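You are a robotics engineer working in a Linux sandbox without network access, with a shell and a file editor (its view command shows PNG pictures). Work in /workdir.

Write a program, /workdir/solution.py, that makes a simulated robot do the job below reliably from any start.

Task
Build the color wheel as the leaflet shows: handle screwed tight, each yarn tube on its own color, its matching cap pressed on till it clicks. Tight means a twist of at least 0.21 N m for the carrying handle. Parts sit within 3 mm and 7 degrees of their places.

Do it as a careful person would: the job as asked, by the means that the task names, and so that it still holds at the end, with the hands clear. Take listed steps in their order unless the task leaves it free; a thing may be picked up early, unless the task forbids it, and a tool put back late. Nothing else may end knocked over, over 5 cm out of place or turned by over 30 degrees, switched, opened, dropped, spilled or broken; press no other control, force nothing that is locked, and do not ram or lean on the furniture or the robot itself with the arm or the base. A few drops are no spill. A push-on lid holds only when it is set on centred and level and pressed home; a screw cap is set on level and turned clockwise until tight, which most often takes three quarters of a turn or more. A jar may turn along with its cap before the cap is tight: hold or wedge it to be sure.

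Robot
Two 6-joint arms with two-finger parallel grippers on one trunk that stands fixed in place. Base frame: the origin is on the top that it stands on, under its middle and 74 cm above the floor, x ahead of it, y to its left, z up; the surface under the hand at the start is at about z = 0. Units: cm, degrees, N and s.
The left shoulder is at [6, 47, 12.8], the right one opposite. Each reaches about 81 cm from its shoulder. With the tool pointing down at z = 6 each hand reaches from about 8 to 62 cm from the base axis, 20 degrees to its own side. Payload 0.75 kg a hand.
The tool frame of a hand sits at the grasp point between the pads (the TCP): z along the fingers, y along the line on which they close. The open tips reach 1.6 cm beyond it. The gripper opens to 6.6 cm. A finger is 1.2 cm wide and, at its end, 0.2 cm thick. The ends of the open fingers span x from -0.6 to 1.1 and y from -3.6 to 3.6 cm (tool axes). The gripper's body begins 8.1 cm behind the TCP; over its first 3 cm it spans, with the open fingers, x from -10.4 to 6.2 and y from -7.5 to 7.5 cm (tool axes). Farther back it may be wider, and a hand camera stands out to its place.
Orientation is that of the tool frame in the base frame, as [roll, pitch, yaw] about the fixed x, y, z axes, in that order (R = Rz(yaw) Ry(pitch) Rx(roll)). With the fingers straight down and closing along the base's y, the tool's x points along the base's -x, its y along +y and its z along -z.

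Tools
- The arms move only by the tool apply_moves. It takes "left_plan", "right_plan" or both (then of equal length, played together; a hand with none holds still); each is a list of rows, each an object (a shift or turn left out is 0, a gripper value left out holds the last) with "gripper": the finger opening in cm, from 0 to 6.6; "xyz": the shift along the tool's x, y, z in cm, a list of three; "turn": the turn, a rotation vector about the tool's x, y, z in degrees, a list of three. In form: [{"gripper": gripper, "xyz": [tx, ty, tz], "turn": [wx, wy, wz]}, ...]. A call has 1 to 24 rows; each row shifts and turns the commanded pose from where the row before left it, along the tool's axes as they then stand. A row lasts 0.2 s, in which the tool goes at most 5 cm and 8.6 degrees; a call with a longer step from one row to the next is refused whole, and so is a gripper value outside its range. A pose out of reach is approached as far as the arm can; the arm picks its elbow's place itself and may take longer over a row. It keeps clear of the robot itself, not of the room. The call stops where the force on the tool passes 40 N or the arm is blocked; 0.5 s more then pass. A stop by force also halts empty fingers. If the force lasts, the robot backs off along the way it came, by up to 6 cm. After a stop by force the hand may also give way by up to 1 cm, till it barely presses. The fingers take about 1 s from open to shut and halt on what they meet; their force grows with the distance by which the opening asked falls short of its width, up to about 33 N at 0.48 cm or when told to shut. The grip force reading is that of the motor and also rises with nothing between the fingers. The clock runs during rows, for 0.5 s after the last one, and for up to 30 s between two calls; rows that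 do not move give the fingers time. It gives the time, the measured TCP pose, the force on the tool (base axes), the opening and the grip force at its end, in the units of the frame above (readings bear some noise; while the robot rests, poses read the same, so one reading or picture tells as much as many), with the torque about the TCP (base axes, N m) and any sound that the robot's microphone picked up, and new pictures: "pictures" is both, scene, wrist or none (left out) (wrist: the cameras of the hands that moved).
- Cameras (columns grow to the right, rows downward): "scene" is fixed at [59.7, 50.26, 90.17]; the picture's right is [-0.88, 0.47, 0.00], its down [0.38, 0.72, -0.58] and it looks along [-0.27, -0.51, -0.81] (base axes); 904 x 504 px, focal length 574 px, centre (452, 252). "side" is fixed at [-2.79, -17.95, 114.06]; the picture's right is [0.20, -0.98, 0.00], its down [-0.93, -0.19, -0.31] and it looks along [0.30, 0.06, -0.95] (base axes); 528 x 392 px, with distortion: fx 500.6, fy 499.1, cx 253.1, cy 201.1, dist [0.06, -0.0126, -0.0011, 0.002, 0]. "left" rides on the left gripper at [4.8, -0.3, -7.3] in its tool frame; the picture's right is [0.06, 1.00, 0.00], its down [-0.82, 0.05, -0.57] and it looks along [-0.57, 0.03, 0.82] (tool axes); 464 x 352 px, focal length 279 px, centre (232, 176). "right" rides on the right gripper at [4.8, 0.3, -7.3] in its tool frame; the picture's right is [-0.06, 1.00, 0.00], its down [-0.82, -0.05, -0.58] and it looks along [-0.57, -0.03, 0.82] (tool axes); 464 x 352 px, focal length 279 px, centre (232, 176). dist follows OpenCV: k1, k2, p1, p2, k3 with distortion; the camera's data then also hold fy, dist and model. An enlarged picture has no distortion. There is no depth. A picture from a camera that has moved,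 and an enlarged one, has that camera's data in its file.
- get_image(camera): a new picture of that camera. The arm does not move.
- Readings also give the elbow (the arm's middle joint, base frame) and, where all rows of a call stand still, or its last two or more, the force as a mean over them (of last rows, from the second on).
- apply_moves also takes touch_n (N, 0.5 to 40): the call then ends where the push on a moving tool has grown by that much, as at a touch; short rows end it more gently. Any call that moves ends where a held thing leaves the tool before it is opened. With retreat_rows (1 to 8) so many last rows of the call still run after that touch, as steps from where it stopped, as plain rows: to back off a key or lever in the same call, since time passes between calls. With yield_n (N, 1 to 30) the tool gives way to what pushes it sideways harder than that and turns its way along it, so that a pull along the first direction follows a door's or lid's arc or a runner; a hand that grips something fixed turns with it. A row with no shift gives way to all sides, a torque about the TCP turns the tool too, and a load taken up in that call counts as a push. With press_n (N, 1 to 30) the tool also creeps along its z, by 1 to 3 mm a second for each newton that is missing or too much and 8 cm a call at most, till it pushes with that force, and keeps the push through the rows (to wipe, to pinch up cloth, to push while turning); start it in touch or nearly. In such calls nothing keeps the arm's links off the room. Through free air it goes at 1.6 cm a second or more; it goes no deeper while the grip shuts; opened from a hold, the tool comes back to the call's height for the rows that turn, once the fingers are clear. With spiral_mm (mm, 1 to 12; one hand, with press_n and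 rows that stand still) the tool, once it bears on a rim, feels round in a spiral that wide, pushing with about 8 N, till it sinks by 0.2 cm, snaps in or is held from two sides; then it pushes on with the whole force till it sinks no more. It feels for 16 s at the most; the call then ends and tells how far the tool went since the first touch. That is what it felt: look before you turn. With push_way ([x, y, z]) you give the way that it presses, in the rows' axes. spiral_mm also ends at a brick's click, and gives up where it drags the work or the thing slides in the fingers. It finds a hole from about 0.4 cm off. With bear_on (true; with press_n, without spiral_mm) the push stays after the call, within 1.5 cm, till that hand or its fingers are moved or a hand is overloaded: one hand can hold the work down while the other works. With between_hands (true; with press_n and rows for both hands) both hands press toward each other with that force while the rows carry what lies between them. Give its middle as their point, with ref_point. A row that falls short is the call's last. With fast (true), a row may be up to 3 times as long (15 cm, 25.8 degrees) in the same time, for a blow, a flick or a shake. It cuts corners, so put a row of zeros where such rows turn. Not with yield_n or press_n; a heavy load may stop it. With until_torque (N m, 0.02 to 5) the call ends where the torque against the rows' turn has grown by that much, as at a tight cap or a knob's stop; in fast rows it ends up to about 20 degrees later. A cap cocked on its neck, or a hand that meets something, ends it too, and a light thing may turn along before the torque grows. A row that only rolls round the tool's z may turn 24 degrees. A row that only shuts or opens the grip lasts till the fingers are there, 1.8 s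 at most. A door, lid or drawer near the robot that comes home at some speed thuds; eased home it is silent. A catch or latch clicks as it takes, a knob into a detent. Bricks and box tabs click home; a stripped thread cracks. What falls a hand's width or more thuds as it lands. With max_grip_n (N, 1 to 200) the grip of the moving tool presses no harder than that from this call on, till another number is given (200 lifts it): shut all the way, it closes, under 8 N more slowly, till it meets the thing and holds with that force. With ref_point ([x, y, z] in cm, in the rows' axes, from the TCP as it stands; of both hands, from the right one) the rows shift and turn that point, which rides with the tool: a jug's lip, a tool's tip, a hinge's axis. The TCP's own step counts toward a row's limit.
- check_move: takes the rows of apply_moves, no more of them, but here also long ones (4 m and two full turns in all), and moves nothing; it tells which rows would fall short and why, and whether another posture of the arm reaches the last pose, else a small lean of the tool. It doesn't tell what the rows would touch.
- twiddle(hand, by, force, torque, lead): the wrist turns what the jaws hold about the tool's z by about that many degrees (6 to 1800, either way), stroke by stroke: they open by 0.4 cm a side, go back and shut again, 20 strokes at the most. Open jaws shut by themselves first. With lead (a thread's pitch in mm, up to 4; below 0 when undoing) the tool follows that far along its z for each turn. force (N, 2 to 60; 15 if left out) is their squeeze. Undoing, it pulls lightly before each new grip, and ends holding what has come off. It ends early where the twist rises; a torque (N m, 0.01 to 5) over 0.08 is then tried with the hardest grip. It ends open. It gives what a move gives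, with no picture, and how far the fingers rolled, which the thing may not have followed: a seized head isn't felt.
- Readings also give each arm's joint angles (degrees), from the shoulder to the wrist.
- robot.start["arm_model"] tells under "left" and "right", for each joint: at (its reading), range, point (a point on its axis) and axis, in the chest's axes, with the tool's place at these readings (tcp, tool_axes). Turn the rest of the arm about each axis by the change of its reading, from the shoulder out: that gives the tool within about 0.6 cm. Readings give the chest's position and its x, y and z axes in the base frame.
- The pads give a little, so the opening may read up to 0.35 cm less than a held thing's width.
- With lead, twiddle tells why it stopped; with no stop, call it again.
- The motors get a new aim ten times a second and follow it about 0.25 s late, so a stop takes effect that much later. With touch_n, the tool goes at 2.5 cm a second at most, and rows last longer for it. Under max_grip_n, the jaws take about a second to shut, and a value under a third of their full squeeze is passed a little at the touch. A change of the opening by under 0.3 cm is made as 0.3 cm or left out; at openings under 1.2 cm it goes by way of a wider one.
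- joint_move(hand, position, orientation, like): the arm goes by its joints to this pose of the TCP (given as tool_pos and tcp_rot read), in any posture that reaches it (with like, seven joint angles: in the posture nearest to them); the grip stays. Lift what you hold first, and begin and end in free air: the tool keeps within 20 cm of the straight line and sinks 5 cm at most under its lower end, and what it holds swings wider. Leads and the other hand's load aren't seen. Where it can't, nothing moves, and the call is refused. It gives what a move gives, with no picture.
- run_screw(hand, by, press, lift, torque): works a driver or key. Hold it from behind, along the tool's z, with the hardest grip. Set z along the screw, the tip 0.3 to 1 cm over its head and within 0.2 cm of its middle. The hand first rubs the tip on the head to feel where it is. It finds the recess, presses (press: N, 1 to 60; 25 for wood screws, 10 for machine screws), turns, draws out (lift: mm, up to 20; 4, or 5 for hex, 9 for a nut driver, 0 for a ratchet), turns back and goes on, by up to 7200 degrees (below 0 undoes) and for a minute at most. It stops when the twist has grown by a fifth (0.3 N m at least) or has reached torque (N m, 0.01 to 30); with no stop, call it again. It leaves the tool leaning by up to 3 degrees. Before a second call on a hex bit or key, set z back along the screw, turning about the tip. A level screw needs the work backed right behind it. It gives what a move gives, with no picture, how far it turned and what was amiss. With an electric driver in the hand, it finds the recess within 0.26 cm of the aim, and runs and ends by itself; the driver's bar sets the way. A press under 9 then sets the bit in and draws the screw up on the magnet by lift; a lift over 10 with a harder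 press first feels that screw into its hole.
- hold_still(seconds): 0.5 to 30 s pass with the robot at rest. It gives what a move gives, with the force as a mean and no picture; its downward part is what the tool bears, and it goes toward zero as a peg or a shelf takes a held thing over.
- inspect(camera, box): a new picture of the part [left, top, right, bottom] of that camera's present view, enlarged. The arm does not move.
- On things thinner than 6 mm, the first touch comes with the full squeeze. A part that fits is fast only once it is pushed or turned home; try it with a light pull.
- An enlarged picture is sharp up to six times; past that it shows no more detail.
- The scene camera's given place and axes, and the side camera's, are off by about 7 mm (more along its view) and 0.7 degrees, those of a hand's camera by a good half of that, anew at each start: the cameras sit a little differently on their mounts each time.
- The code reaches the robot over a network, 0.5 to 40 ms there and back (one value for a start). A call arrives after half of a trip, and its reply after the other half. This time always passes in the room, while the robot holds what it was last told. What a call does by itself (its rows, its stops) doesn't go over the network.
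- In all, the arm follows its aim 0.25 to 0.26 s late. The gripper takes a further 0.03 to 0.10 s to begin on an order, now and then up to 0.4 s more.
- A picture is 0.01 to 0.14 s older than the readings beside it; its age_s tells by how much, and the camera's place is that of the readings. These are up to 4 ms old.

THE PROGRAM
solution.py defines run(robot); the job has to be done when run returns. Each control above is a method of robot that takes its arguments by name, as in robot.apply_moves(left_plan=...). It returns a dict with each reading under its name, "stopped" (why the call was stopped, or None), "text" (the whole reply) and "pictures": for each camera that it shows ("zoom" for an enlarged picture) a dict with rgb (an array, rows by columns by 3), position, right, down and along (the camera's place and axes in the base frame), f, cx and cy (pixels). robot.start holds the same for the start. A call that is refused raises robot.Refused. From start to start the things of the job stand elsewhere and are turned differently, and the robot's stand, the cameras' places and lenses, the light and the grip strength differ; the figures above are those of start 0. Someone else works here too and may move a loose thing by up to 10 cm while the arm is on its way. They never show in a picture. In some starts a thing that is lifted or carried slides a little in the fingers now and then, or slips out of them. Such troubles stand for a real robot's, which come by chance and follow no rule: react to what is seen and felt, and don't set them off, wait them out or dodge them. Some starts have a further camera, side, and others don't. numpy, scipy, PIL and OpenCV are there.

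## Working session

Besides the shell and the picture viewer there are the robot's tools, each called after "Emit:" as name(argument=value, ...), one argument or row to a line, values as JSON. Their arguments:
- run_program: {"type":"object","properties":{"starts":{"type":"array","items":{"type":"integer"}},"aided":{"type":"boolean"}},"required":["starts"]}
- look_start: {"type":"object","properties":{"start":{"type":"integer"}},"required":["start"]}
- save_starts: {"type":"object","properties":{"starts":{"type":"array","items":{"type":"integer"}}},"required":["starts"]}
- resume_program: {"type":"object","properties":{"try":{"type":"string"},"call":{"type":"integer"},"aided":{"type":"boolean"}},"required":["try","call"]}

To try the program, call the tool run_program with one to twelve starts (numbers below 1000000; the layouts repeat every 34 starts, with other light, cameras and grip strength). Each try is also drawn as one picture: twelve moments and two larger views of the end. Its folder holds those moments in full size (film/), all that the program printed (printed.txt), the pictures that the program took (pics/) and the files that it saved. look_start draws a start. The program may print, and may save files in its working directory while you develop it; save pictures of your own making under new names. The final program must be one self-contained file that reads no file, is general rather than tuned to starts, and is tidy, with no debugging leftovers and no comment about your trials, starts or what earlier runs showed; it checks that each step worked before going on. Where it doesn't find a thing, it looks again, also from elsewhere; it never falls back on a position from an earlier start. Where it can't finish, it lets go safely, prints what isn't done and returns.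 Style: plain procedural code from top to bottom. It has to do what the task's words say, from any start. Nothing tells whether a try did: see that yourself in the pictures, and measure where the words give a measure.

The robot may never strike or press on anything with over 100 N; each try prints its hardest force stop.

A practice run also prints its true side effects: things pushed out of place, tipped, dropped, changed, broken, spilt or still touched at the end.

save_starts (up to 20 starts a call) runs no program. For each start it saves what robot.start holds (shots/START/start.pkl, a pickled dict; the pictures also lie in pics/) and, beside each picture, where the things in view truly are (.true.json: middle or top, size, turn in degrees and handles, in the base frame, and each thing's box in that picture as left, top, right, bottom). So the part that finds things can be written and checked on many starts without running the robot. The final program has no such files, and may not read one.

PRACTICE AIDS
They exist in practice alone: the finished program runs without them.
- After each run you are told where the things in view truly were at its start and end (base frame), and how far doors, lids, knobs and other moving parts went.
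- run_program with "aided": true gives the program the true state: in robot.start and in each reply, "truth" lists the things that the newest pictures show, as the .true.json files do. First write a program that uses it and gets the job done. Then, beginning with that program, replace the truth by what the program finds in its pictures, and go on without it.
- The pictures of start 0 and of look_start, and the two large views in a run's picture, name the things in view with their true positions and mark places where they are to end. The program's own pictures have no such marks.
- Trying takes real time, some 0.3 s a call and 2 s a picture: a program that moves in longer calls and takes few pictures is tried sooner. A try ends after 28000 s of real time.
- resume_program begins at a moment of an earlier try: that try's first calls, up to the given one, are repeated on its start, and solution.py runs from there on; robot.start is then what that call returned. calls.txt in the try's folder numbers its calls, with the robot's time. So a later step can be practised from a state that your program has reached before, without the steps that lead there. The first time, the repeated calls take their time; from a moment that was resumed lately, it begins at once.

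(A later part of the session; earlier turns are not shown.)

```bash
cd /workdir; cat src/50_parts.py src/55_room.py
```

```text
# ---------------------------------------------------------------- the parts and their poses
#
# A part's z axis points up when it is in place; the plate's x axis points at one of its holes.
# Shapes are coaxial cylinders: radius, lower end, upper end.

BODY = {'tube': [(1.25, -4.75, 4.75)], 'cap': [(1.55, -0.8, 0.8)], 'spacer': [(1.5, -2.1, 2.1)],
        'handle': [(1.3, -3.3, 1.6), (1.6, 1.6, 3.3)], 'plate': [(9.4, -1.0, -0.4), (1.6, -0.4, 1.0)]}
VISIBLE = {**BODY, 'tube': [(1.08, -4.35, 3.98)], 'cap': [(1.545, -0.8, 0.68)],
           'handle': [(1.3, -3.3, 1.35), (1.57, 1.95, 3.2)]}
HOLE_RADIUS, PLATE_APOTHEM, PLATE_FACE = 1.305, 8.33, -0.4
FINGER_OUTLINE = np.array([[x, y, z] for z, xs, ys in ((1.75, (-0.35, 0.9), (0.0, 0.35)), (-3, (-2.1, 2.2), (0.35, 2.7)),
                                                       (-5, (-2.95, 2.95), (0.5, 3.2))) for x in xs for y in ys])


def new_part(kind, color, p=None, axes=None):
    name = kind if color is None else f'{color} {kind}'
    return Record(kind=kind, color=color, name=name, p=p, axes=axes, done=False)


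def axes_along(up):
    return turn_onto(UP, unit(up))


def circle(radius, z, angles):
    """Points, tangents and outward directions round a circle."""
    a = np.radians(angles)
    outward = np.stack([np.cos(a), np.sin(a), 0 * a], 1)
    return radius * outward + z * UP, np.cross(UP, outward), outward


def cylinder_edges(radius, low, high, eye):
    """Edges of a cylinder as seen from eye: points, tangents, outward ways and whether on the outline."""
    apart = math.hypot(eye[0], eye[1])
    half = math.degrees(math.acos(radius / apart)) if apart > radius else 0
    angles = np.arange(-177, 180, 6.)
    side_seen = np.abs(angles) < half
    pieces = []
    for z, sign in ((low, -1), (high, 1)):
        face_seen = (eye[2] - z) * sign > 0
        points, tangents, outward = circle(radius, z, heading(eye) + angles)
        keep = side_seen | face_seen
        pieces.append([x[keep] for x in (points, tangents, outward + sign * UP, side_seen ^ face_seen)])
    heights = np.arange(low + 0.15, high - 0.1, 0.25)[:, None]
    for side in (-half, half) if half > 20 else ():
        outward = direction(heading(eye) + side) + 0 * heights
        pieces.append([radius * outward + heights * UP, UP + 0 * heights, outward, heights[:, 0] < np.inf])
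    return pieces


def plate_edges(eye):
    pieces = []
    for k in range(6):
        middle = RING_CIRCLE * direction(60 * k)
        points, tangents, outward = circle(HOLE_RADIUS, PLATE_FACE, np.arange(0, 360, 15.))
        pieces.append([points + middle, tangents, -outward, outward @ (eye - middle) > 0])
        along = np.linspace(-3.8, 3.8, 12)[:, None]
        out, way = direction(60 * k) + 0 * along, direction(60 * k + 90) + 0 * along
        pieces.append([PLATE_APOTHEM * out + along * way + PLATE_FACE * UP, way, out, out @ eye < PLATE_APOTHEM + 3])
    points, tangents, outward = circle(*BODY['plate'][1][::2], np.arange(0, 360, 10.))
    return pieces + [[points, tangents, outward, points[:, 0] > np.inf]]


def cylinder_gaps(local, radius, low, high):
    """Signed distance of points (in a cylinder's own frame) from its surface."""
    side = np.hypot(local[..., 0], local[..., 1]) - radius
    end = np.abs(local[..., 2] - (low + high) / 2) - (high - low) / 2
    return np.hypot(np.maximum(side, 0), np.maximum(end, 0)) + np.minimum(np.maximum(side, end), 0)


def sight_blocked(eye, points, radius, low, high):
    """Whether the lines from eye to the points pass through a cylinder; all in its own frame."""
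    d = points - eye
    a = np.maximum((d[..., :2] ** 2).sum(-1), 1e-9)
    nearest = -(d[..., :2] @ eye[:2]) / a
    depth = np.sqrt(np.maximum(nearest ** 2 - (eye[:2] @ eye[:2] - radius ** 2) / a, 0))
    climb = np.where(np.abs(d[..., 2]) < 1e-9, 1e-9, d[..., 2])
    ends = (low - eye[2]) / climb, (high - eye[2]) / climb
    enter = np.maximum(np.maximum(nearest - depth, np.minimum(*ends)), 0)
    return enter < np.minimum(np.minimum(nearest + depth, np.maximum(*ends)), 1)


def hidden_by(part, eye, points, grow=0.0, shapes=BODY):
    eye, points = (eye - part.p) @ part.axes, (points - part.p) @ part.axes
    return np.any([sight_blocked(eye, points, r + grow, low - grow, high + grow)
                   for r, low, high in shapes[part.kind]], 0)


def open_area(view):
    """The pixels that the camera's own fingers leave free."""
    if view.free is None:
        view.free = np.ones(view.rgb.shape[:2], np.uint8)
        for side in (-1, 1) if view.hand else ():
            corners = (FINGER_OUTLINE + [0, view.width / 2 - 0.08, 0]) * [1, side, 1]
            pixels = project(view, view.tool[0] + corners @ view.tool[1].T)
            cv2.fillConvexPoly(view.free, cv2.convexHull(np.round(pixels).astype(np.int32)), 0)
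    return view.free


def likeness(view, part):
    """How much each pixel looks like the part's material, from 0 to 1."""
    key = part.color or part.kind
    if key not in view.likeness:
        hue, saturation, value = np.moveaxis(hsv_of(view), -1, 0)
        if part.color:
            near = np.exp(-(wrap(hue - HUES[COLORS.index(part.color)]) / HUE_WIDTHS[COLORS.index(part.color)]) ** 4)
            image = near * np.clip((saturation - 0.1) / 0.6, 0, 1) * np.clip(value / 0.15, 0, 1)
        elif part.kind == 'plate':
            image = np.exp(-(wrap(hue - 35) / 15) ** 4) * np.clip((saturation - 0.07) / 0.2, 0, 1)
        else:
            image = np.clip(np.log(0.75 / (value + 0.02)) / 1.4, 0, 1)
        view.likeness[key] = cv2.GaussianBlur(image.astype(np.float32), (0, 0), 0.7)
    return view.likeness[key]


def strongest_change(view, pixels, normals, reach):
    """The nearest strong change of color along each normal, whichever way it goes."""
    steps = np.arange(-reach - 1, reach + 1.01, 0.5)
    profile = sample(smoothed(view), pixels[:, None] + steps[None, :, None] * normals[:, None])
    change = np.linalg.norm(profile[:, 2:] - profile[:, :-2], axis=-1)
    best = (change * np.exp(-0.5 * (steps[1:-1] / reach) ** 2))[:, 1:-1].argmax(1) + 1
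    before, peak, after = (change[np.arange(len(pixels)), best + k] for k in (-1, 0, 1))
    shift = np.clip(0.5 * (before - after) / np.minimum(before - 2 * peak + after, -1e-6), -1, 1)
    return pixels + (steps[1:-1][best] + 0.5 * shift)[:, None] * normals, peak * (peak >= np.maximum(before, after))


def find_edges(view, part, reach, others):
    """Edges of a part within reach cm of its pose: its own points, their pixels, normals and how many were sought."""
    eye = (view.place - part.p) @ part.axes
    pieces = plate_edges(eye) if part.kind == 'plate' else [
        piece for shape in VISIBLE[part.kind] for piece in cylinder_edges(*shape, eye)]
    local, tangents, outward, outline = (np.concatenate(x) for x in zip(*pieces))
    points = part.p + local @ part.axes.T
    pixels, normals = image_normals(view, points, tangents @ part.axes.T, outward @ part.axes.T)
    keep = in_picture(view, pixels, 4) & (sample(open_area(view), pixels, True, 0) > 0)
    if part.kind == 'plate':
        keep &= ~sight_blocked(eye, local, 1.7, -0.3, 0.9) | (local[:, 2] > 0)
    else:
        keep &= ~hidden_by(part, view.place, points, -0.03, VISIBLE)
    for other in others:
        keep &= ~hidden_by(other, view.place, points, 0.1)
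    exact = reach < 0.12 and part.kind != 'tube'
    keep &= outline | exact
    if keep.sum() < 3:
        return np.zeros((0, 3)), np.zeros((0, 2)), np.zeros((0, 2)), 0
    local, pixels, normals = local[keep], pixels[keep], normals[keep]
    reach = max(2, round(reach * view.f / norm(eye)))
    if exact:
        found, rise = strongest_change(view, pixels, normals, reach)
        good = rise > 0.025
    else:
        found, rise = strongest_rise(-likeness(view, part), pixels, normals, reach)
        good = rise > 0.04
    good &= sample(open_area(view), found, True, 0) > 0
    return local[good], found[good], normals[good], len(local)


def fit_pose(part, views, others=(), reaches=(0.8, 0.4, 0.2, 0.1, 0.06), belief=None):
    """Move a part's pose onto its edges in the views; gives the share of them that agree with it.

    belief(p, axes) gives the weighted misses of what else is known about the pose."""
    share = 0.0
    for reach in reaches:
        edges = [find_edges(view, part, reach, others) for view in views]
        if sum(len(e[0]) for e in edges) < 15:
            return 0.0
        scales = [norm(view.place - part.p) / view.f for view in views]

        def pose(x):
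            return part.p + x[:3], turn_matrix(x[3:] * 10) @ part.axes

        def misses(x):
            p, axes = pose(x)
            return np.concatenate([((project(view, p + local @ axes.T) - found) * normals).sum(1) * scale
                                   for view, scale, (local, found, normals, _) in zip(views, scales, edges)])

        def residuals(x):
            scaled = misses(x) / (0.25 * reach)
            known = belief(*pose(x)) if belief else []
            return np.concatenate([0.5 * np.sign(scaled) * np.sqrt(np.log1p(scaled ** 2)), x / 1.5, known])

        x = least_squares(residuals, np.zeros(6), max_nfev=10).x
        share = (np.abs(misses(x)) < 0.05 + max(scales)).sum() / sum(e[3] for e in edges)
        part.p, part.axes = pose(x)
    return share


# ---------------------------------------------------------------- keeping clear of things
#
# Fixtures are shaped like the parts, with boxes (two opposite corners) besides the cylinders.

BODY.update({
    'wheel': [(WHEEL_RADIUS, 0, WHEEL_TOP), (1.0, 0, STUD_TOP)],
    'pole': [(5.5, -2, 80)],
    'arm base': [(10.6, 0, 1.2), (7.0, 0, 17)],
    'tube board': [((-13.5, -13.9, 0), (13.5, 13.9, 0.8))],
    'racks': [((1.5, -10.1, 0), (11.8, 10.1, 2.8))],
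    'parts board': [((-13.5, -13.9, 0), (13.5, 13.9, 0.8)), ((-3.8, -11, 0), (3.8, 3, 1.6)),
                    ((-8.3, 9.3, 0), (-6.7, 10.9, 2.4)), ((6.5, 9.6, 0), (7.5, 10.6, 2.4))],
    'leaflet': [((0, -21.1, -12), (14, 21.1, 30.2))],
    'unseen things': [((-10, -90, 0), (90, 90, 11.5))],
    'unseen leaflet': [((0, -60, -5), (20, 60, 45))],
})
FINGER_LEVELS = np.array([[1.6, -0.3, 0.8, 0.1, 0.25], [0, -1.0, 1.3, 0.15, 1.05],        # z, x range, y range
                          [-2.5, -1.8, 2.0, 0.4, 2.15], [-5, -2.85, 2.85, 0.7, 3.05], [-7, -2.85, 2.85, 0.7, 3.2]])
HAND_BALLS = np.array([[x, y, -8.6, 2.1] for x in (-1.4, 1.4) for y in np.linspace(-6.3, 6.3, 7)]
                      + [[x, y, z, 2.2] for x in (-10.1, -7.6, -5.1) for y in (-1.9, 1.9) for z in (-9.6, -12.2)]
                      + [[4.6, y, z, 2.0] for y in (-0.8, 0.8) for z in (-8.2, -10.2)]
                      + [[0, 0, z, 5.2] for z in (-13, -16.5)])


def hand_balls(width):
    """Balls (x, y, z, radius) in the tool frame that cover the fingers and the hand's body."""
    levels = np.array([[np.interp(-z, -FINGER_LEVELS[:, 0], column) for column in FINGER_LEVELS.T]
                       for z in (1.6, 0.9, 0.1, -0.8, -1.8, -2.9, -4, -5, -6.2)])
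    fingers = [[x, side * (width / 2 + y), z, 0.1] for z, x0, x1, y0, y1 in levels for side in (-1, 1)
               for x, y in ((x0, y0), (x1, y0), (x0, y1), ((x0 + x1) / 2, y1), (x1, y1))]
    return np.vstack([fingers, HAND_BALLS])


def held_balls(held):
    rims = [circle(radius, z, np.linspace(0, 360, 8 if radius < 3 else 30, endpoint=False))[0]
            for radius, low, high in BODY[held.part.kind] for z in np.linspace(low, high, 2 + int((high - low) / 2))]
    points = held.p + np.vstack(rims) @ held.axes.T
    return np.hstack([points, np.full((len(points), 1), 0.15)])


def balls_at(arm, postures, balls):
    """Centres (a row for each posture) and radii of the hand's balls and the forearm's."""
    centres = []
    for q in postures:
        elbow, wrist, tcp, axes = skeleton(q)
        centres.append(np.vstack([tcp + balls[:, :3] @ axes.T, np.linspace(wrist, elbow, 7)]))
    return shoulder_of(arm) + np.array(centres), np.append(balls[:, 3], [4.8] * 7)


def carried_balls(arm, width=None):
    balls = hand_balls(arm.width if width is None else width)
    return np.vstack([balls, held_balls(arm.held)]) if arm.held else balls


def box_gaps(local, low, high):
    beyond = np.maximum(low - local, local - high)
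    return np.linalg.norm(np.maximum(beyond, 0), axis=-1) + np.minimum(beyond.max(-1), 0)


def gaps_to(thing, points):
    local = (points - thing.p) @ thing.axes
    return np.min([cylinder_gaps(local, *shape) if len(shape) == 3 else box_gaps(local, *shape)
                   for shape in BODY[thing.kind]], 0)


def obstacles(world, without=()):
    held = [arm.held.part for arm in world.arms if arm.held]
    return [thing for thing in world.fixtures + world.parts
            if thing.p is not None and not any(thing is other for other in (*without, *held))]


def clearance(world, arm, postures, balls, without=()):
    """The room that is left round the arm in each posture; fingertips may come close to what is flat."""
    centres, radii = balls_at(arm, postures, balls)
    flat_bonus = 0.5 * (radii < 0.12)
    gaps = centres[..., 2] + flat_bonus
    for thing in obstacles(world, without):
        near = ((centres - thing.p) ** 2).sum(-1) < (18 if thing.kind in VISIBLE else 200) ** 2
        if near.any():
            bonus = np.broadcast_to(flat_bonus, near.shape)[near] if 'board' in thing.kind else 0
            gaps[near] = np.minimum(gaps[near], gaps_to(thing, centres[near]) + bonus)
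    return (gaps - radii).min(1)


def room_between_arms(arm, postures, others=None):
    """The least distance from the arm in these postures to the other arm, in its present or the given ones."""
    mine, my_radii = balls_at(arm, postures, carried_balls(arm)[::2])
    theirs, their_radii = balls_at(arm.other, others or [arm.other.q], carried_balls(arm.other)[::2])
    apart = cdist(mine.reshape(-1, 3), theirs.reshape(-1, 3))
    return (apart - np.tile(my_radii, len(mine))[:, None] - np.tile(their_radii, len(theirs))).min()


# ---------------------------------------------------------------- finding a way

def joint_line(a, b):
    return list(np.linspace(a, b, 2 + int(np.abs(b - a).max() / 3)))


def ways_out(arm, q):
    """Paths that raise the hand from a posture by more and more."""
    p, axes = pose_at(arm, q)
    ways = [[q]]
    for rise in (3, 7, 12):
        path = straight_path(arm, p + rise * UP, axes, q)
        if path and comfortable(path[-1], 0):
            ways.append([q] + path)
    for way in (ways[0], ways[-1]):
        last = way[-1]
        raised = last + np.array([0, -14, 0, 0, 0, 0]), last + np.array([0, -26, 14, 0, 0, 0])
        folded = np.array([last[0], *PARKED[1:5], last[5]])
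        ways += [way + joint_line(last, end)[1:] for end in (*raised, folded) if comfortable(end, 0)]
    return ways


def plan_path(world, arm, goal, balls, shun_other):
    """The shortest of some raised paths to a posture that keeps clear of everything, or None."""
    ends = np.array([arm.p, pose_at(arm, goal)[0]])
    room_at_ends = np.minimum(clearance(world, arm, [arm.q, goal], balls), 3) - 0.3

    def clear(path):
        places = np.array([pose_at(arm, q)[0] for q in path])
        needed = np.minimum((room_at_ends + 0.2 * cdist(places, ends)).min(1), 2.2)
        return (np.all(clearance(world, arm, path, balls) > needed)
                and (not shun_other or room_between_arms(arm, path[::2]) > shun_other))

    def length(way):
        return sum(np.abs((b - a) * [1, 1, 0.6, 0.4, 0.4, 0.3]).max() for a, b in zip(way, way[1:]))

    outs, ins = ([(way, length(way)) for way in ways_out(arm, q) if clear(way)] for q in (arm.q, goal))
    pairs = [(out_length + in_length + length([out[-1], into[-1]]), out, into)
             for out, out_length in outs for into, in_length in ins]
    for _, out, into in sorted(pairs, key=lambda pair: pair[0]):
        middle = joint_line(out[-1], into[-1])
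        if clear(middle):
            return out[1:] + middle[1:] + into[-2::-1]
    return None


def travel(world, arm, goal, width=None, make_way=True):
    """Take the arm to a posture; the other arm parks if it is in the way and may give way."""
    balls = carried_balls(arm, max(arm.width, width or 0))
    path = plan_path(world, arm, goal, balls, 0 if make_way else 2.5)
    if path is None:
        raise Trouble(f'no clear way for the {arm.name} arm')
    if make_way and min(room_between_arms(arm, path[::2]) + 4, room_between_arms(arm, [goal])) < 9:
        park(world, arm.other)
    step, turn = (5, 12) if arm.held else (7, 16)
    stopped = follow(arm, path, step, turn, grip=width, rest=1)['stopped']
    if stopped:
        raise Trouble(f'the {arm.name} arm was stopped on its way: {stopped}')


def park(world, arm):
    if np.abs(arm.q - PARKED).max() > 3:
        travel(world, arm, PARKED, make_way=False)


def view_postures(arm, target, distances, tilts, step=20):
    """Postures in which the hand's camera has the target in the part of its picture above the fingers."""
    for azimuth in range(0, 360, step):
        for tilt in tilts:
            gaze = rot_z(azimuth) @ rot_y(180 + tilt)
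            for roll in range(0, 360, 30):
                axes = gaze @ rot_z(roll) @ rot_y(23)
                for distance in distances:
                    place = target - distance * gaze[:, 2]
                    q = joints_for(arm, place - axes @ CAMERA_PLACE[arm.name], axes)
                    if comfortable(q):
                        yield q, place


def best_view(world, arm, target, distances, tilts, cost=None, others=None):
    """The cheapest view posture that has room; with others, also beside these postures of the other arm."""
    options = [(np.abs(q - arm.q).max() / 150 + 0.5 * strain(q) + (cost(place) if cost else 0), q)
               for q, place in view_postures(arm, target, distances, tilts)]
    balls = hand_balls(OPEN)
    for _, q in sorted(options, key=lambda option: option[0]):
        if clearance(world, arm, [q], balls)[0] > 2.2 and (not others or room_between_arms(arm, [q], others) > 4.5):
            return q
    return None


def closeup(arm, target, half):
    """An enlarged view that reaches half cm to either side of the target."""
    place, axes = hand_camera(arm.name, arm.error, arm.q)
    given = arm.robot.start['pictures'][arm.name]
    local = (target - place) @ axes
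    size = np.array(given['rgb'].shape[1::-1])
    reach = size / 2 * np.clip(given['f'] * half / local[2] / (size[1] / 2), 1 / 6, 1)
    middle = np.clip(size / 2 + given['f'] * local[:2] / local[2], reach, size - reach)
    reply = arm.robot.inspect(camera=arm.name, box=[*(middle - reach).tolist(), *(middle + reach).tolist()])
    return hand_view(arm, reply['pictures']['zoom'])
```

```bash
cd /workdir; cat src/60_start.py src/65_find.py
```

```text
# ---------------------------------------------------------------- getting one's bearings

def fixture(kind, p, axes=np.eye(3)):
    return new_part(kind, None, np.array(p, float), axes)


def new_world(robot):
    left, right = new_arm(robot, 'left'), new_arm(robot, 'right')
    left.other, right.other = right, left
    parts = [new_part(kind, None) for kind in ('spacer', 'plate', 'handle')]
    parts += [new_part(kind, color) for kind in ('tube', 'cap') for color in TUBE_ORDER]
    fixtures = [fixture('pole', (0, 0, 0), rot_y(-17)), fixture('unseen things', (0, 0, 0)),
                fixture('unseen leaflet', (48, 0, 0), rot_y(20))]
    fixtures += [fixture('arm base', at_height(shoulder, 0)) for shoulder in SHOULDER.values()]
    return Record(robot=robot, arms=[left, right], parts=parts, fixtures=fixtures, wheel=None,
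                  rng=np.random.default_rng(0))


def scene_view(world):
    return as_view(world.robot.get_image(camera='scene')['pictures']['scene'])


def rough_wheel(world):
    """The wheel's rough pose, from the first pictures or else from further ones."""
    def views():
        yield as_view(world.robot.start['pictures']['scene'])
        for arm in world.arms:
            yield hand_view(arm, world.robot.start['pictures'][arm.name])
        for arm in world.arms:
            park(world, arm)
        yield scene_view(world)
        yield from survey(world, 4, np.array([28, 0, 0]))

    for view in views():
        wheel, share = spot_wheel(view, (28, 0), 25)
        if share > 0.35:
            return wheel
    raise Trouble('the wheel base is nowhere to be seen')


def calibrate(world):
    """Find the errors of both arms and their cameras from views of the wheel."""
    wheel, sightings = rough_wheel(world), []
    for arm in world.arms:
        park(world, arm.other)

        def allowed(q):
            return clearance(world, arm, [q], hand_balls(OPEN))[0] > 3.5

        for q in telling_postures(arm, wheel, 8, allowed):
            travel(world, arm, q)
            view = look(arm)
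            match = match_pattern(view, wheel)
            if match:
                sightings.append((view, match[0]))
                wheel = match[1]
    if min(sum(view.hand == arm.name for view, _ in sightings) for arm in world.arms) < 5:
        raise Trouble('too few views showed the wheel')
    world.wheel, misses = solve_calibration(world.arms, sightings, wheel)
    if max(misses) > 1.5:
        raise Trouble('the views of the wheel do not agree')
    for arm in world.arms:
        arm.balance[:] = white_balance([view for view, _ in sightings if view.hand == arm.name])
    for view, _ in sightings:
        view.hsv = None
    return [view for view, _ in sightings]


def overview_postures(world, arm, count):
    """Random postures that look down on the table from high up."""
    side, found = np.sign(SHOULDER[arm.name][1]), []
    for _ in range(6 * count):
        lean = world.rng.normal(0, 14, 2)
        axes = turn_matrix([*lean, 0]) @ tool_down(world.rng.uniform(0, 360), -20)
        place = world.rng.uniform((12, -4, 34), (44, 56, 46)) * [1, side, 1]
        q = joints_for(arm, place - axes @ CAMERA_PLACE[arm.name], axes)
        if comfortable(q) and abs(q[5]) < 140:
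            found.append(q)
    return [q for q, room in zip(found, clearance(world, arm, found, hand_balls(OPEN))) if room > 3][:count]


def coverage(view, cells):
    """How well a view shows each of these points."""
    sight = cells - view.place
    shown = (sample(open_area(view), project(view, cells), True, 0) > 0) & (sight @ view.axes[:, 2] > 5)
    return shown * np.minimum(1, 44 / np.linalg.norm(sight, axis=1)) ** 2 * np.clip(-unit(sight)[:, 2] * 3 - 1.5, 0, 1)


def survey(world, count, around=None, earlier=()):
    """Take count views that, with the earlier ones, best cover the table or the part of it round a point."""
    cells = level_grid((33, 0), 60, 4, 3).reshape(-1, 3)
    cells = cells[(cells[:, 0] > 8) & (cells[:, 0] < 58)]
    need = np.where(cells[:, 1] > 0, 1.5, 1.0) if around is None else np.exp(-cdist(cells, [around])[:, 0] / 8)
    for view in earlier:
        need = need * 0.75 ** coverage(view, cells)
    options, chosen = [], []
    for arm in world.arms:
        sample_view = hand_view(arm, world.robot.start['pictures'][arm.name])
        sample_view.width = OPEN
        open_area(sample_view)
        for q in overview_postures(world, arm, 200):
            sample_view.place, sample_view.axes = hand_camera(arm.name, arm.error, q)
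            options.append((arm, q, coverage(sample_view, cells)))
    for _ in range(count):
        arm, q, shown = options.pop(int(np.argmax([need @ option[2] for option in options])))
        need = need * 0.45 ** shown
        chosen.append((arm, q))
    views = []
    for arm in world.arms[::-1]:
        postures = [q for owner, q in chosen if owner is arm]
        while postures:
            travel(world, arm, postures.pop(int(np.argmin([norm(q - arm.q) for q in postures]))), OPEN)
            views.append(look(arm))
    return views


# ---------------------------------------------------------------- finding things

def outline(corners):
    """Points along a run of straight edges round a flat face, and the ways out of it."""
    corners = np.array(corners, float)
    points = np.concatenate([np.linspace(a, b, 12)[1:-1] for a, b in zip(corners, corners[1:])])
    normal = np.cross(corners[1] - corners[0], corners[2] - corners[1])
    return points, np.repeat(unit(np.cross(np.diff(corners, axis=0), normal)), 10, 0)


BOARD_OUTLINE = outline([[x, y, 0.8] for x, y in ((13.5, 13.9), (-13.5, 13.9), (-13.5, -13.9), (13.5, -13.9), (13.5, 13.9))])
LEAFLET_OUTLINE = outline([[x, y, x * 1.73] for x, y in ((4, 21.1), (0.2, 21.1), (0.2, -21.1), (4, -21.1))])


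def find_white_sheet(views, edges, low, high):
    """Place and axes of a white thing with this outline, standing between two corners; or None."""
    points, outward = edges
    images = [np.where(cv2.erode(open_area(view), np.ones((7, 7))) > 0,
                       np.log(cv2.blur(view.rgb.min(2).astype(np.float32), (3, 3)) + 10), np.nan) for view in views]

    def contrast(places, yaw, offset):
        total, count = 0, 0
        for view, image in zip(views, images):
            inner, outer = (sample(image, project(view, places[:, None] + (points + d * outward) @ rot_z(yaw).T),
                                   outside=np.nan) for d in (-offset, offset))
            total = total + np.nansum(np.clip(inner - outer, -0.1, 0.25), 1)
            count = count + np.isfinite(inner - outer).sum(1)
        return total / (count + len(points))

    yaws = np.arange(-12, 13, 4.)
    for step in (1.6, 0.6, 0.2):
        xs, ys = np.meshgrid(*(np.arange(a, b + 0.01, step) for a, b in zip(low, high)))
        places = np.stack([xs.ravel(), ys.ravel(), 0 * xs.ravel()], 1)
        scores = np.array([contrast(places, yaw, max(0.8 * step, 0.3)) for yaw in yaws])
        i, j = np.unravel_index(scores.argmax(), scores.shape)
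        place, yaw = places[j], yaws[i]
        low, high, yaws = place[:2] - 1.125 * step, place[:2] + 1.125 * step, yaw + np.arange(-3, 4) * step * 0.7
    return (place, rot_z(yaw)) if scores.max() > 0.05 else None


def find_fixtures(world, views):
    """Replace the cautious guesses about the table with the boards and the leaflet as they stand."""
    world.fixtures = [thing for thing in world.fixtures if thing.kind != 'unseen things']
    world.fixtures.append(fixture('wheel', at_height(world.wheel, 0)))
    for kinds, low, high in ((('tube board', 'racks'), (24, 8), (44, 52)), (('parts board',), (24, -52), (44, -8))):
        pose = find_white_sheet(views, BOARD_OUTLINE, low, high)
        world.fixtures += [fixture(kind, *pose) for kind in kinds if pose]
    pose = find_white_sheet(views, LEAFLET_OUTLINE, (46, -16), (60, 16))
    if pose:
        world.fixtures = [thing for thing in world.fixtures if thing.kind != 'unseen leaflet']
        world.fixtures.append(fixture('leaflet', pose[0], pose[1] @ rot_y(30)))


def cover(image, view, points):
    """Blank the part of an image that shows the body round these points."""
    if np.all((points - view.place) @ view.axes[:, 2] > 1):
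        cv2.fillConvexPoly(image, cv2.convexHull(np.round(project(view, points)).astype(np.int32)), 0)


def body_points(part, grow=0.0):
    """For each of a part's cylinders, points round its two rims."""
    return [part.p + np.vstack([circle(radius + grow, z, np.arange(0, 360, 30))[0] for z in (low - grow, high + grow)])
            @ part.axes.T for radius, low, high in BODY[part.kind]]


def unexplained(world, view, part):
    """The pixels that show neither the camera's own fingers nor a known thing of the part's color."""
    free = cv2.erode(open_area(view), np.ones((5, 5)))
    for other in neighbours(world, part):
        for points in body_points(other, 0.15) if other.color == part.color and part.kind != 'plate' else ():
            cover(free, view, points)
    for k, color in enumerate(COLORS):
        if color == part.color:
            arc = circle(WHEEL_RADIUS, 0, np.linspace(-33, 33, 7) - 60 * k)[0]
            cover(free, view, on_wheel(world.wheel, np.vstack([arc, 0.28 * arc])))
    return free


def material(view, part):
    """The pixels that plainly show the part's material."""
    saturation = hsv_of(view)[..., 1]
    if part.color in ('red', 'orange', 'yellow'):
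        return (likeness(view, part) > 0.4) & (saturation > 0.43)
    if part.color:
        return likeness(view, part) > 0.22
    return (likeness(view, part) > 0.42) & (saturation < (0.52 if part.kind == 'plate' else 0.25))


def layers_for(world, views, part):
    return [(view, material(view, part).astype(np.float32), unexplained(world, view, part)) for view in views]


SHAPES = {'tube': (1.08, 4.15), 'cap': (1.55, 0.78), 'spacer': (1.5, 2.1), 'handle': (1.38, 3.3), 'plate': (8.7, 0.3)}
INSIDE = np.array([[a, b, 0, 0] for a in np.linspace(-0.9, 0.9, 10) for b in np.linspace(-0.8, 0.8, 5)])
STENCIL = np.vstack([INSIDE, [[a, b, 0, b] for a in np.linspace(-0.9, 0.9, 6) for b in (-1, 1)],
                     [[a, b, a, 0] for a in (-1, 1) for b in (-0.7, 0, 0.7)]])


def silhouette_match(kind, layers, centres, ups):
    """How well cylinders in these poses fill the part's color and end where it ends, up to 1."""
    radius, half = SHAPES[kind]
    inner = len(INSIDE)
    gained, seen = np.zeros(len(centres)), np.zeros(len(centres))
    for view, image, free in layers:
        sight = unit(centres - view.place)
        across = unit(np.cross(ups, sight) + 1e-6)
        cos = np.minimum(np.abs((ups * sight).sum(1)), 1)[:, None]
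        reach = half * np.sqrt(1 - cos ** 2) + radius * cos * np.sqrt(1 - STENCIL[:, 1] ** 2)
        length, width = STENCIL[:, 0] * reach + 0.7 * STENCIL[:, 2], STENCIL[:, 1] * radius + 0.7 * STENCIL[:, 3]
        points = centres[:, None] + length[..., None] * np.cross(sight, across)[:, None] + width[:, None] * across[:, None]
        pixels = project(view, points)
        weight = np.minimum(1, 35 / np.linalg.norm(centres - view.place, axis=1)) ** 2 * (sight @ view.axes[:, 2] > 0.3)
        valid = sample(free, pixels, True, 0) * weight[:, None]
        values = sample(image, pixels) * valid
        gained += values[:, :inner].mean(1) - 1.3 * values[:, inner:].mean(1)
        seen += valid[:, :inner].mean(1)
    return gained / (seen + 0.4)


def sitting_badly(world, kind, centres, ups):
    """How far cylinders in these poses float above, or sink into, whatever is under them."""
    radius, half = SHAPES[kind]
    lowest = centres[:, 2] - half * np.abs(ups[:, 2]) - radius * np.sqrt(np.maximum(1 - ups[:, 2] ** 2, 0))
    inside = [-gaps_to(thing, centres) for thing in world.fixtures if thing.kind in ('leaflet', 'arm base', 'pole')]
    return np.clip(lowest - 1.3, 0, 1) + np.maximum(-0.3 - lowest, 0) + 3 * np.clip(np.max(inside, 0) + 0.6, 0, 2)


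def blob_poses(kind, layers):
    """Resting poses that would put a part on some patch of its color."""
    radius, half = SHAPES[kind]
    rests = [(1.8, UP)] if kind == 'plate' else [(0.6 + half, UP)] + [(0.5 + radius, direction(a)) for a in range(0, 180, 20)]
    rests += [(4.2, unit(direction(a) + UP)) for a in range(0, 360, 30)] if kind == 'tube' else []
    centres, ups = [], []
    for view, image, free in layers:
        _, _, stats, middles = cv2.connectedComponentsWithStats((image * free).astype(np.uint8))
        for area, middle in zip(stats[1:, cv2.CC_STAT_AREA], middles[1:] + 0.5):
            spot = on_level(view, middle, 2)
            size = area * (norm(spot - view.place) / view.f) ** 2 / (4 * radius * max(radius, half))
            if 0.15 < size < 3.5 and 2 < spot[0] < 68 and abs(spot[1]) < 68:
                centres += [on_level(view, middle, z) for z, _ in rests]
                ups += [up for _, up in rests]
    return np.array(centres), np.array(ups)


def best_silhouette(world, part, views):
    """The pose in which the part best explains the views, and its score."""
    layers = layers_for(world, views, part)
    centres, ups = blob_poses(part.kind, layers)
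    if len(centres) == 0:
        return None, 0
    for spread in (1.2, 0.8, 0.5, 0.25, 0):
        scores = silhouette_match(part.kind, layers, centres, ups) - 0.2 * sitting_badly(world, part.kind, centres, ups)
        scores -= 0.1 * (ups[:, 2] < 0.9) * (part.kind == 'cap')
        order = np.argsort(-scores)
        _, distinct = np.unique(np.round(np.hstack([centres / 3, np.abs(ups[:, 2:])])[order]), axis=0, return_index=True)
        best = np.repeat(order[np.sort(distinct)[:12]], 24)
        noise = world.rng.normal(0, spread, (2, len(best), 3)) * (np.arange(len(best)) % 24 > 0)[:, None]
        centres = centres[best] + noise[0] * ([1.5, 1.5, 0.1] if part.kind == 'plate' else [0.6, 0.6, 0.3])
        ups = unit(ups[best] + 0.12 * noise[1] * (ups[best, 2:] < 1))
    return new_part(part.kind, part.color, centres[0], axes_along(ups[0] * np.sign(ups[0][2] + 1e-6))), scores.max()


def clearest(views, part, count):
    ring = part.p + SHAPES[part.kind][0] * circle(1, 0, np.arange(0, 360, 45))[0]
    worth = [sample(open_area(view), project(view, ring), True, 0).mean() / norm(view.place - part.p)
             * (unit(part.p - view.place) @ view.axes[:, 2] > 0.3) for view in views]
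    return [views[k] for k in np.argsort(worth)[::-1][:count] if worth[k] > 0]


def plate_heading(plate, views):
    """The turn about the plate's axis that puts its holes where the wood is missing."""
    def wood(angle):
        holes = plate.p + circle(RING_CIRCLE, PLATE_FACE, angle + np.arange(0, 360, 60))[0] @ plate.axes.T
        return sum((sample(likeness(view, plate), project(view, holes)) - 1)
                   @ sample(open_area(view), project(view, holes), True, 0) for view in views)
    return min(range(0, 60, 4), key=wood)


def neighbours(world, part):
    return [other for other in world.parts if other is not part and other.p is not None and other.kind != 'plate']


def flipped(part):
    return Record(**{**vars(part), 'axes': part.axes * [1, -1, -1]})


def near_pose(part, shift, tilt):
    """The belief that a part is within about shift cm and tilt degrees of its present pose."""
    p0, up0 = part.p.copy(), part.axes[:, 2].copy()
    return lambda p, axes: np.concatenate([(p - p0) / shift, (axes[:, 2] - up0) / math.radians(tilt)])


def detect(world, parts, views):
    """Look for parts all over the views; those that are found get their poses, the surest first."""
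    pending = list(parts)
    for part in pending:
        part.p = None
    guesses = {part.name: best_silhouette(world, part, views) for part in pending}
    while pending:
        part = pending.pop(int(np.argmax([guesses[other.name][1] for other in pending])))
        found, score = guesses[part.name]
        if score < 0.3:
            return
        clear = clearest(views, found, 5)
        if part.kind == 'plate':
            found.axes = found.axes @ rot_z(plate_heading(found, clear))
        trials = [found, flipped(found)] if part.kind == 'handle' else [found]
        shares = [fit_pose(trial, clear, neighbours(world, part), (0.8, 0.4, 0.2), near_pose(trial, 1, 12)) for trial in trials]
        part.debug = score, shares
        if max(shares) > 0.2:
            part.p, part.axes = trials[np.argmax(shares)].p, trials[np.argmax(shares)].axes
            for other in pending:
                rival = guesses[other.name][0]
                if rival and other.color == part.color and gaps_to(part, rival.p) < 2.5:
                    guesses[other.name] = best_silhouette(world, other, views)
```

```bash
cd /workdir; cat solution.py; echo ------; cat dev/e1.py; echo ------; cat dev/vis.py dev/common.py dev/fake.py dev/build.py; echo -----; cat dev/d1.py
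```

```text
import sys; sys.path.insert(0,'/workdir/dev')
from lib import *
import pickle,time
def run(robot):
    w=new_world(robot); cv=calibrate(w)
    views=survey(w,10,earlier=cv)
    find_fixtures(w,views+cv); detect(w,w.parts,views+cv)
    C=[]
    for p in w.parts:
        if p.p is not None and p.kind in('tube','handle') and p.axes[2,2]<0.9:
            a=w.arms[int(p.p[1]<-3)]
            for dist,tilts in (((15,17),(5,20)),((18,22),(40,))):
                q=best_view(w,a,p.p,dist,tilts)
                if q is not None:
                    travel(w,a,q); C.append((Record(**vars(p)),closeup(a,p.p,5.5)))
    for v in cv+views: v.hsv=v.smooth=v.labels=v.free=None; v.likeness={}
    pickle.dump(dict(cal=cv,views=views,wheel=w.wheel,err=[a.error for a in w.arms],close=C,parts=w.parts,fixtures=w.fixtures),open('survey.pkl','wb'))
------
from d1 import *
def fitted():
    out=[]
    for s in SS:
        D=survey_data(s); brd=[f for f in D['fixtures'] if f.kind=='tube board'][0]
        for p,v in D['close']:
            if p.kind!='tube': continue
            fresh(v)
            if (p.p-brd.p)[:2]@p.axes[:2,2]<0: p=flipped(p)
            if p.p[0]>46 and p.p[1]>39 and p.axes[0,2]<0: p=flipped(p)
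            sh=fit_pose(p,[v],belief=near_pose(p,0.7,10))
            out.append((s,p,v,sh))
    return out
def strip(v,p,t,r):
    u=p.axes[:,2]; ac=unit(np.cross(u,p.p-v.place))
    return project(v,p.p+t[None,:,None]*u+r[:,None,None]*ac)
if __name__=='__main__':
    F=fitted(); pickle.dump([(s,p,fresh(v),sh) for s,p,v,sh in F],open('ends.pkl','wb'))
    ims=[]
    for s,p,v,sh in F:
        r=np.arange(-1.6,1.6,0.02)
        im=np.hstack([sample(v.rgb,strip(v,p,np.arange(-5.3,-3.3,0.02),r)),np.zeros((160,3,3),np.uint8),sample(v.rgb,strip(v,p,np.arange(3.3,5.3,0.02),r)),np.full((160,12,3),255,np.uint8)])
        cv2.putText(im,f'{s} {sh:.2f} {90-angle_between(p.axes[:,2],v.place-p.p):.0f}',(2,12),0,0.4,(255,255,255)); ims.append(im)
    cm.save('s1.png',cm.sheet(ims,8))
------
from lib import *; import lib, common as cm, pickle
np.set_printoptions(precision=2,suppress=True,linewidth=200)
def fresh(v):
    v.hsv=v.smooth=v.labels=v.free=None; v.likeness={}
    if not hasattr(v,'balance'): v.balance=np.ones(3)
    return v
def draw(v,part,reach=0.06,others=(),k=1.5,im=None):
    if im is None:
        im=cv2.resize(v.rgb,None,fx=k,fy=k,interpolation=cv2.INTER_CUBIC)
        cs,_=cv2.findContours(open_area(v),cv2.RETR_LIST,cv2.CHAIN_APPROX_SIMPLE); cv2.drawContours(im,[(c*k).astype(np.int32) for c in cs],-1,(0,120,255),1)
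    loc,found,n,_=find_edges(v,part,reach,others)
    eye=(v.place-part.p)@part.axes
    pieces=plate_edges(eye) if part.kind=='plate' else [p for s in VISIBLE[part.kind] for p in cylinder_edges(*s,eye)]
    P=np.concatenate([p[0] for p in pieces])
    for u in project(v,part.p+P@part.axes.T)*k: cv2.circle(im,(int(u[0]),int(u[1])),1,(0,255,255),-1)
    for u in found*k: cv2.circle(im,(int(u[0]),int(u[1])),1,(255,0,255),-1)
    return im
def part_of(n,t):
    w=n.split(); kind={'tube':'tube','cap':'cap','spacer':'spacer','handle':'handle','plate':'plate'}[w[-1]]
    return new_part(kind,w[0] if w[0] in COLORS else None,np.array(t['centre'],float),np.eye(3))
def survey_data(s,run='021'):
    import glob
    return pickle.load(open(glob.glob(f'/workdir/runs/{run}_start{s}/survey.pkl')[0],'rb'))
SS=[35,36,44,54,56,62,64,65]
import pickle, json, glob, numpy as np, cv2
def load(s):
    return pickle.load(open(f'/workdir/shots/{s}/start.pkl','rb'))
def truth(s):
    t={}
    for f in glob.glob(f'/workdir/shots/{s}/pics/*.true.json'):
        for x in json.load(open(f))['things']: t[x['name']]=x
    return t
def save(name,rgb):
    cv2.imwrite('/workdir/view/'+name, cv2.cvtColor(np.ascontiguousarray(rgb),cv2.COLOR_RGB2BGR))
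def sheet(ims,cols):
    h=max(i.shape[0] for i in ims); w=max(i.shape[1] for i in ims)
    rows=(len(ims)+cols-1)//cols
    o=np.zeros((rows*h,cols*w,3),np.uint8)
    for k,i in enumerate(ims):
        o[k//cols*h:k//cols*h+i.shape[0],k%cols*w:k%cols*w+i.shape[1]]=i
    return o
def loadpic(path):
    p=json.load(open(path+'.json')); p={k:(np.array(v,float) if isinstance(v,list) else v) for k,v in p.items()}
    p['rgb']=cv2.imread(path+'.png')[:,:,::-1].copy(); return p
def proj(p,X):
    d=np.asarray(X,float)-p['position']; z=d@p['along']
    return np.stack([p['cx']+p['f']*(d@p['right'])/z,p['cy']+p['f']*(d@p['down'])/z],-1)
def ray(p,uv):
    uv=np.asarray(uv,float); return p['along']+((uv[...,0:1]-p['cx'])*p['right']+(uv[...,1:2]-p['cy'])*p['down'])/p['f']
def onz(p,uv,z):
    d=ray(p,uv); return p['position']+d*((z-p['position'][2])/d[...,2:3])
def ortho(p,c,z,half,res):
    n=int(2*half/res); g=(np.arange(n)+.5)*res-half
    X=np.stack([c[0]+g[None,:]+0*g[:,None],c[1]-g[:,None]+0*g[None,:],np.full((n,n),z)],-1)
    uv=proj(p,X).astype(np.float32)-0.5
    return cv2.remap(p['rgb'],uv[...,0],uv[...,1],cv2.INTER_CUBIC)
# kinematic stand-in for planning tests
from vis import *
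class Fake:
    class Refused(Exception): pass
    def __init__(s,start=0):
        s.start=cm.load(start); s.calls=0; s.t=0
        s.q={h:np.delete(np.array(s.start[h+'_joint angles'],float),2)*JOINT_SIGN[h] for h in SHOULDER}
        s.aim={h:forward(SHOULDER[h],q-sag(q)) for h,q in s.q.items()}; s.w={h:6.6 for h in SHOULDER}
    def apply_moves(s,**k):
        s.calls+=1
        for h in SHOULDER:
            rows=k.get(h+'_plan')
            if not rows: continue
            assert len(rows)<=24; s.t+=0.5+0.2*len(rows)
            for r in rows:
                p,A=s.aim[h]; s.aim[h]=p+A@np.array(r.get('xyz',[0,0,0.])),A@turn_matrix(r.get('turn',[0,0,0.]))
                q=inverse(SHOULDER[h],*s.aim[h],s.q[h]); assert q is not None
                s.q[h]=q+sag(q); s.w[h]=r.get('gripper',s.w[h])
        return s.read()
    def read(s):
        o={'stopped':None,'text':'','time_s':s.t}
        for h,q in s.q.items():
            p,A=forward(SHOULDER[h],q)
            o.update({h+'_tool_pos':p,h+'_tcp_rot':Rotation.from_matrix(A).as_euler('xyz',degrees=True),h+'_joint angles':np.insert(q*JOINT_SIGN[h],2,0),h+'_gripper_width':s.w[h],h+'_contact_force':[0,0,0],h+'_wrist_torque':[0,0,0]})
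        return o
import glob
def source(upto='99'):
    return ''.join(open(f).read() for f in sorted(glob.glob('/workdir/src/*.py')) if f.split('/')[-1][:2]<=upto)
if __name__=='__main__':
    open('/workdir/dev/lib.py','w').write(source())
-----
from fake import *
import time,sys
def tname(p): return {'tube':f'{p.color} yarn tube','cap':f'{p.color} tube cap','spacer':'long spacer','plate':'tube guide plate','handle':'carrying handle'}[p.kind]
def world_of(s,run='021'):
    D=survey_data(s,run); w=new_world(Fake(s%34)); w.wheel=D['wheel']
    for a,e in zip(w.arms,D['err']): a.error=e; update_pose(a)
    V=[fresh(v) for v in D['views']+D['cal']]
    for a in w.arms: a.balance=white_balance([v for v in D['cal'] if v.hand==a.name])
    for v in V: v.balance=w.arms[v.hand=='right'].balance
    return w,V
if __name__=='__main__':
  for s in SS:
    w,V=world_of(s,sys.argv[1]); T=cm.truth(s%34); t=time.time()
    find_fixtures(w,V)
    if 0: print(s,[(f.kind,f.p[:2].round(1).tolist(),round(heading(f.axes[:,0]),1)) for f in w.fixtures[3:] if f.kind not in('wheel','racks')],round(time.time()-t,1))
    t=time.time(); out=[]
    detect(w,w.parts,V); ok=True
    for p in w.parts:
        tr=T.get(tname(p))
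        if tr is None: continue
        if p.p is None: out.append(f'{p.name} MISSING'); continue
        e=p.p-tr['centre']; tilt=angle_between(p.axes[:,2],UP); dt=min(abs(tilt-tr['tilt']),abs(180-tilt-tr['tilt']))
        if not ok or norm(e)>0.9 or dt>12 or p.debug[0]<0.45 or max(p.debug[1])<0.4: out.append(f"{p.name} {ok} e{e} tilt {tilt:.0f}/{tr['tilt']} sc {p.debug[0]:.2f} {np.round(p.debug[1],2)}")
    print(s,round(time.time()-t,1),*out,sep='\n   ')
```

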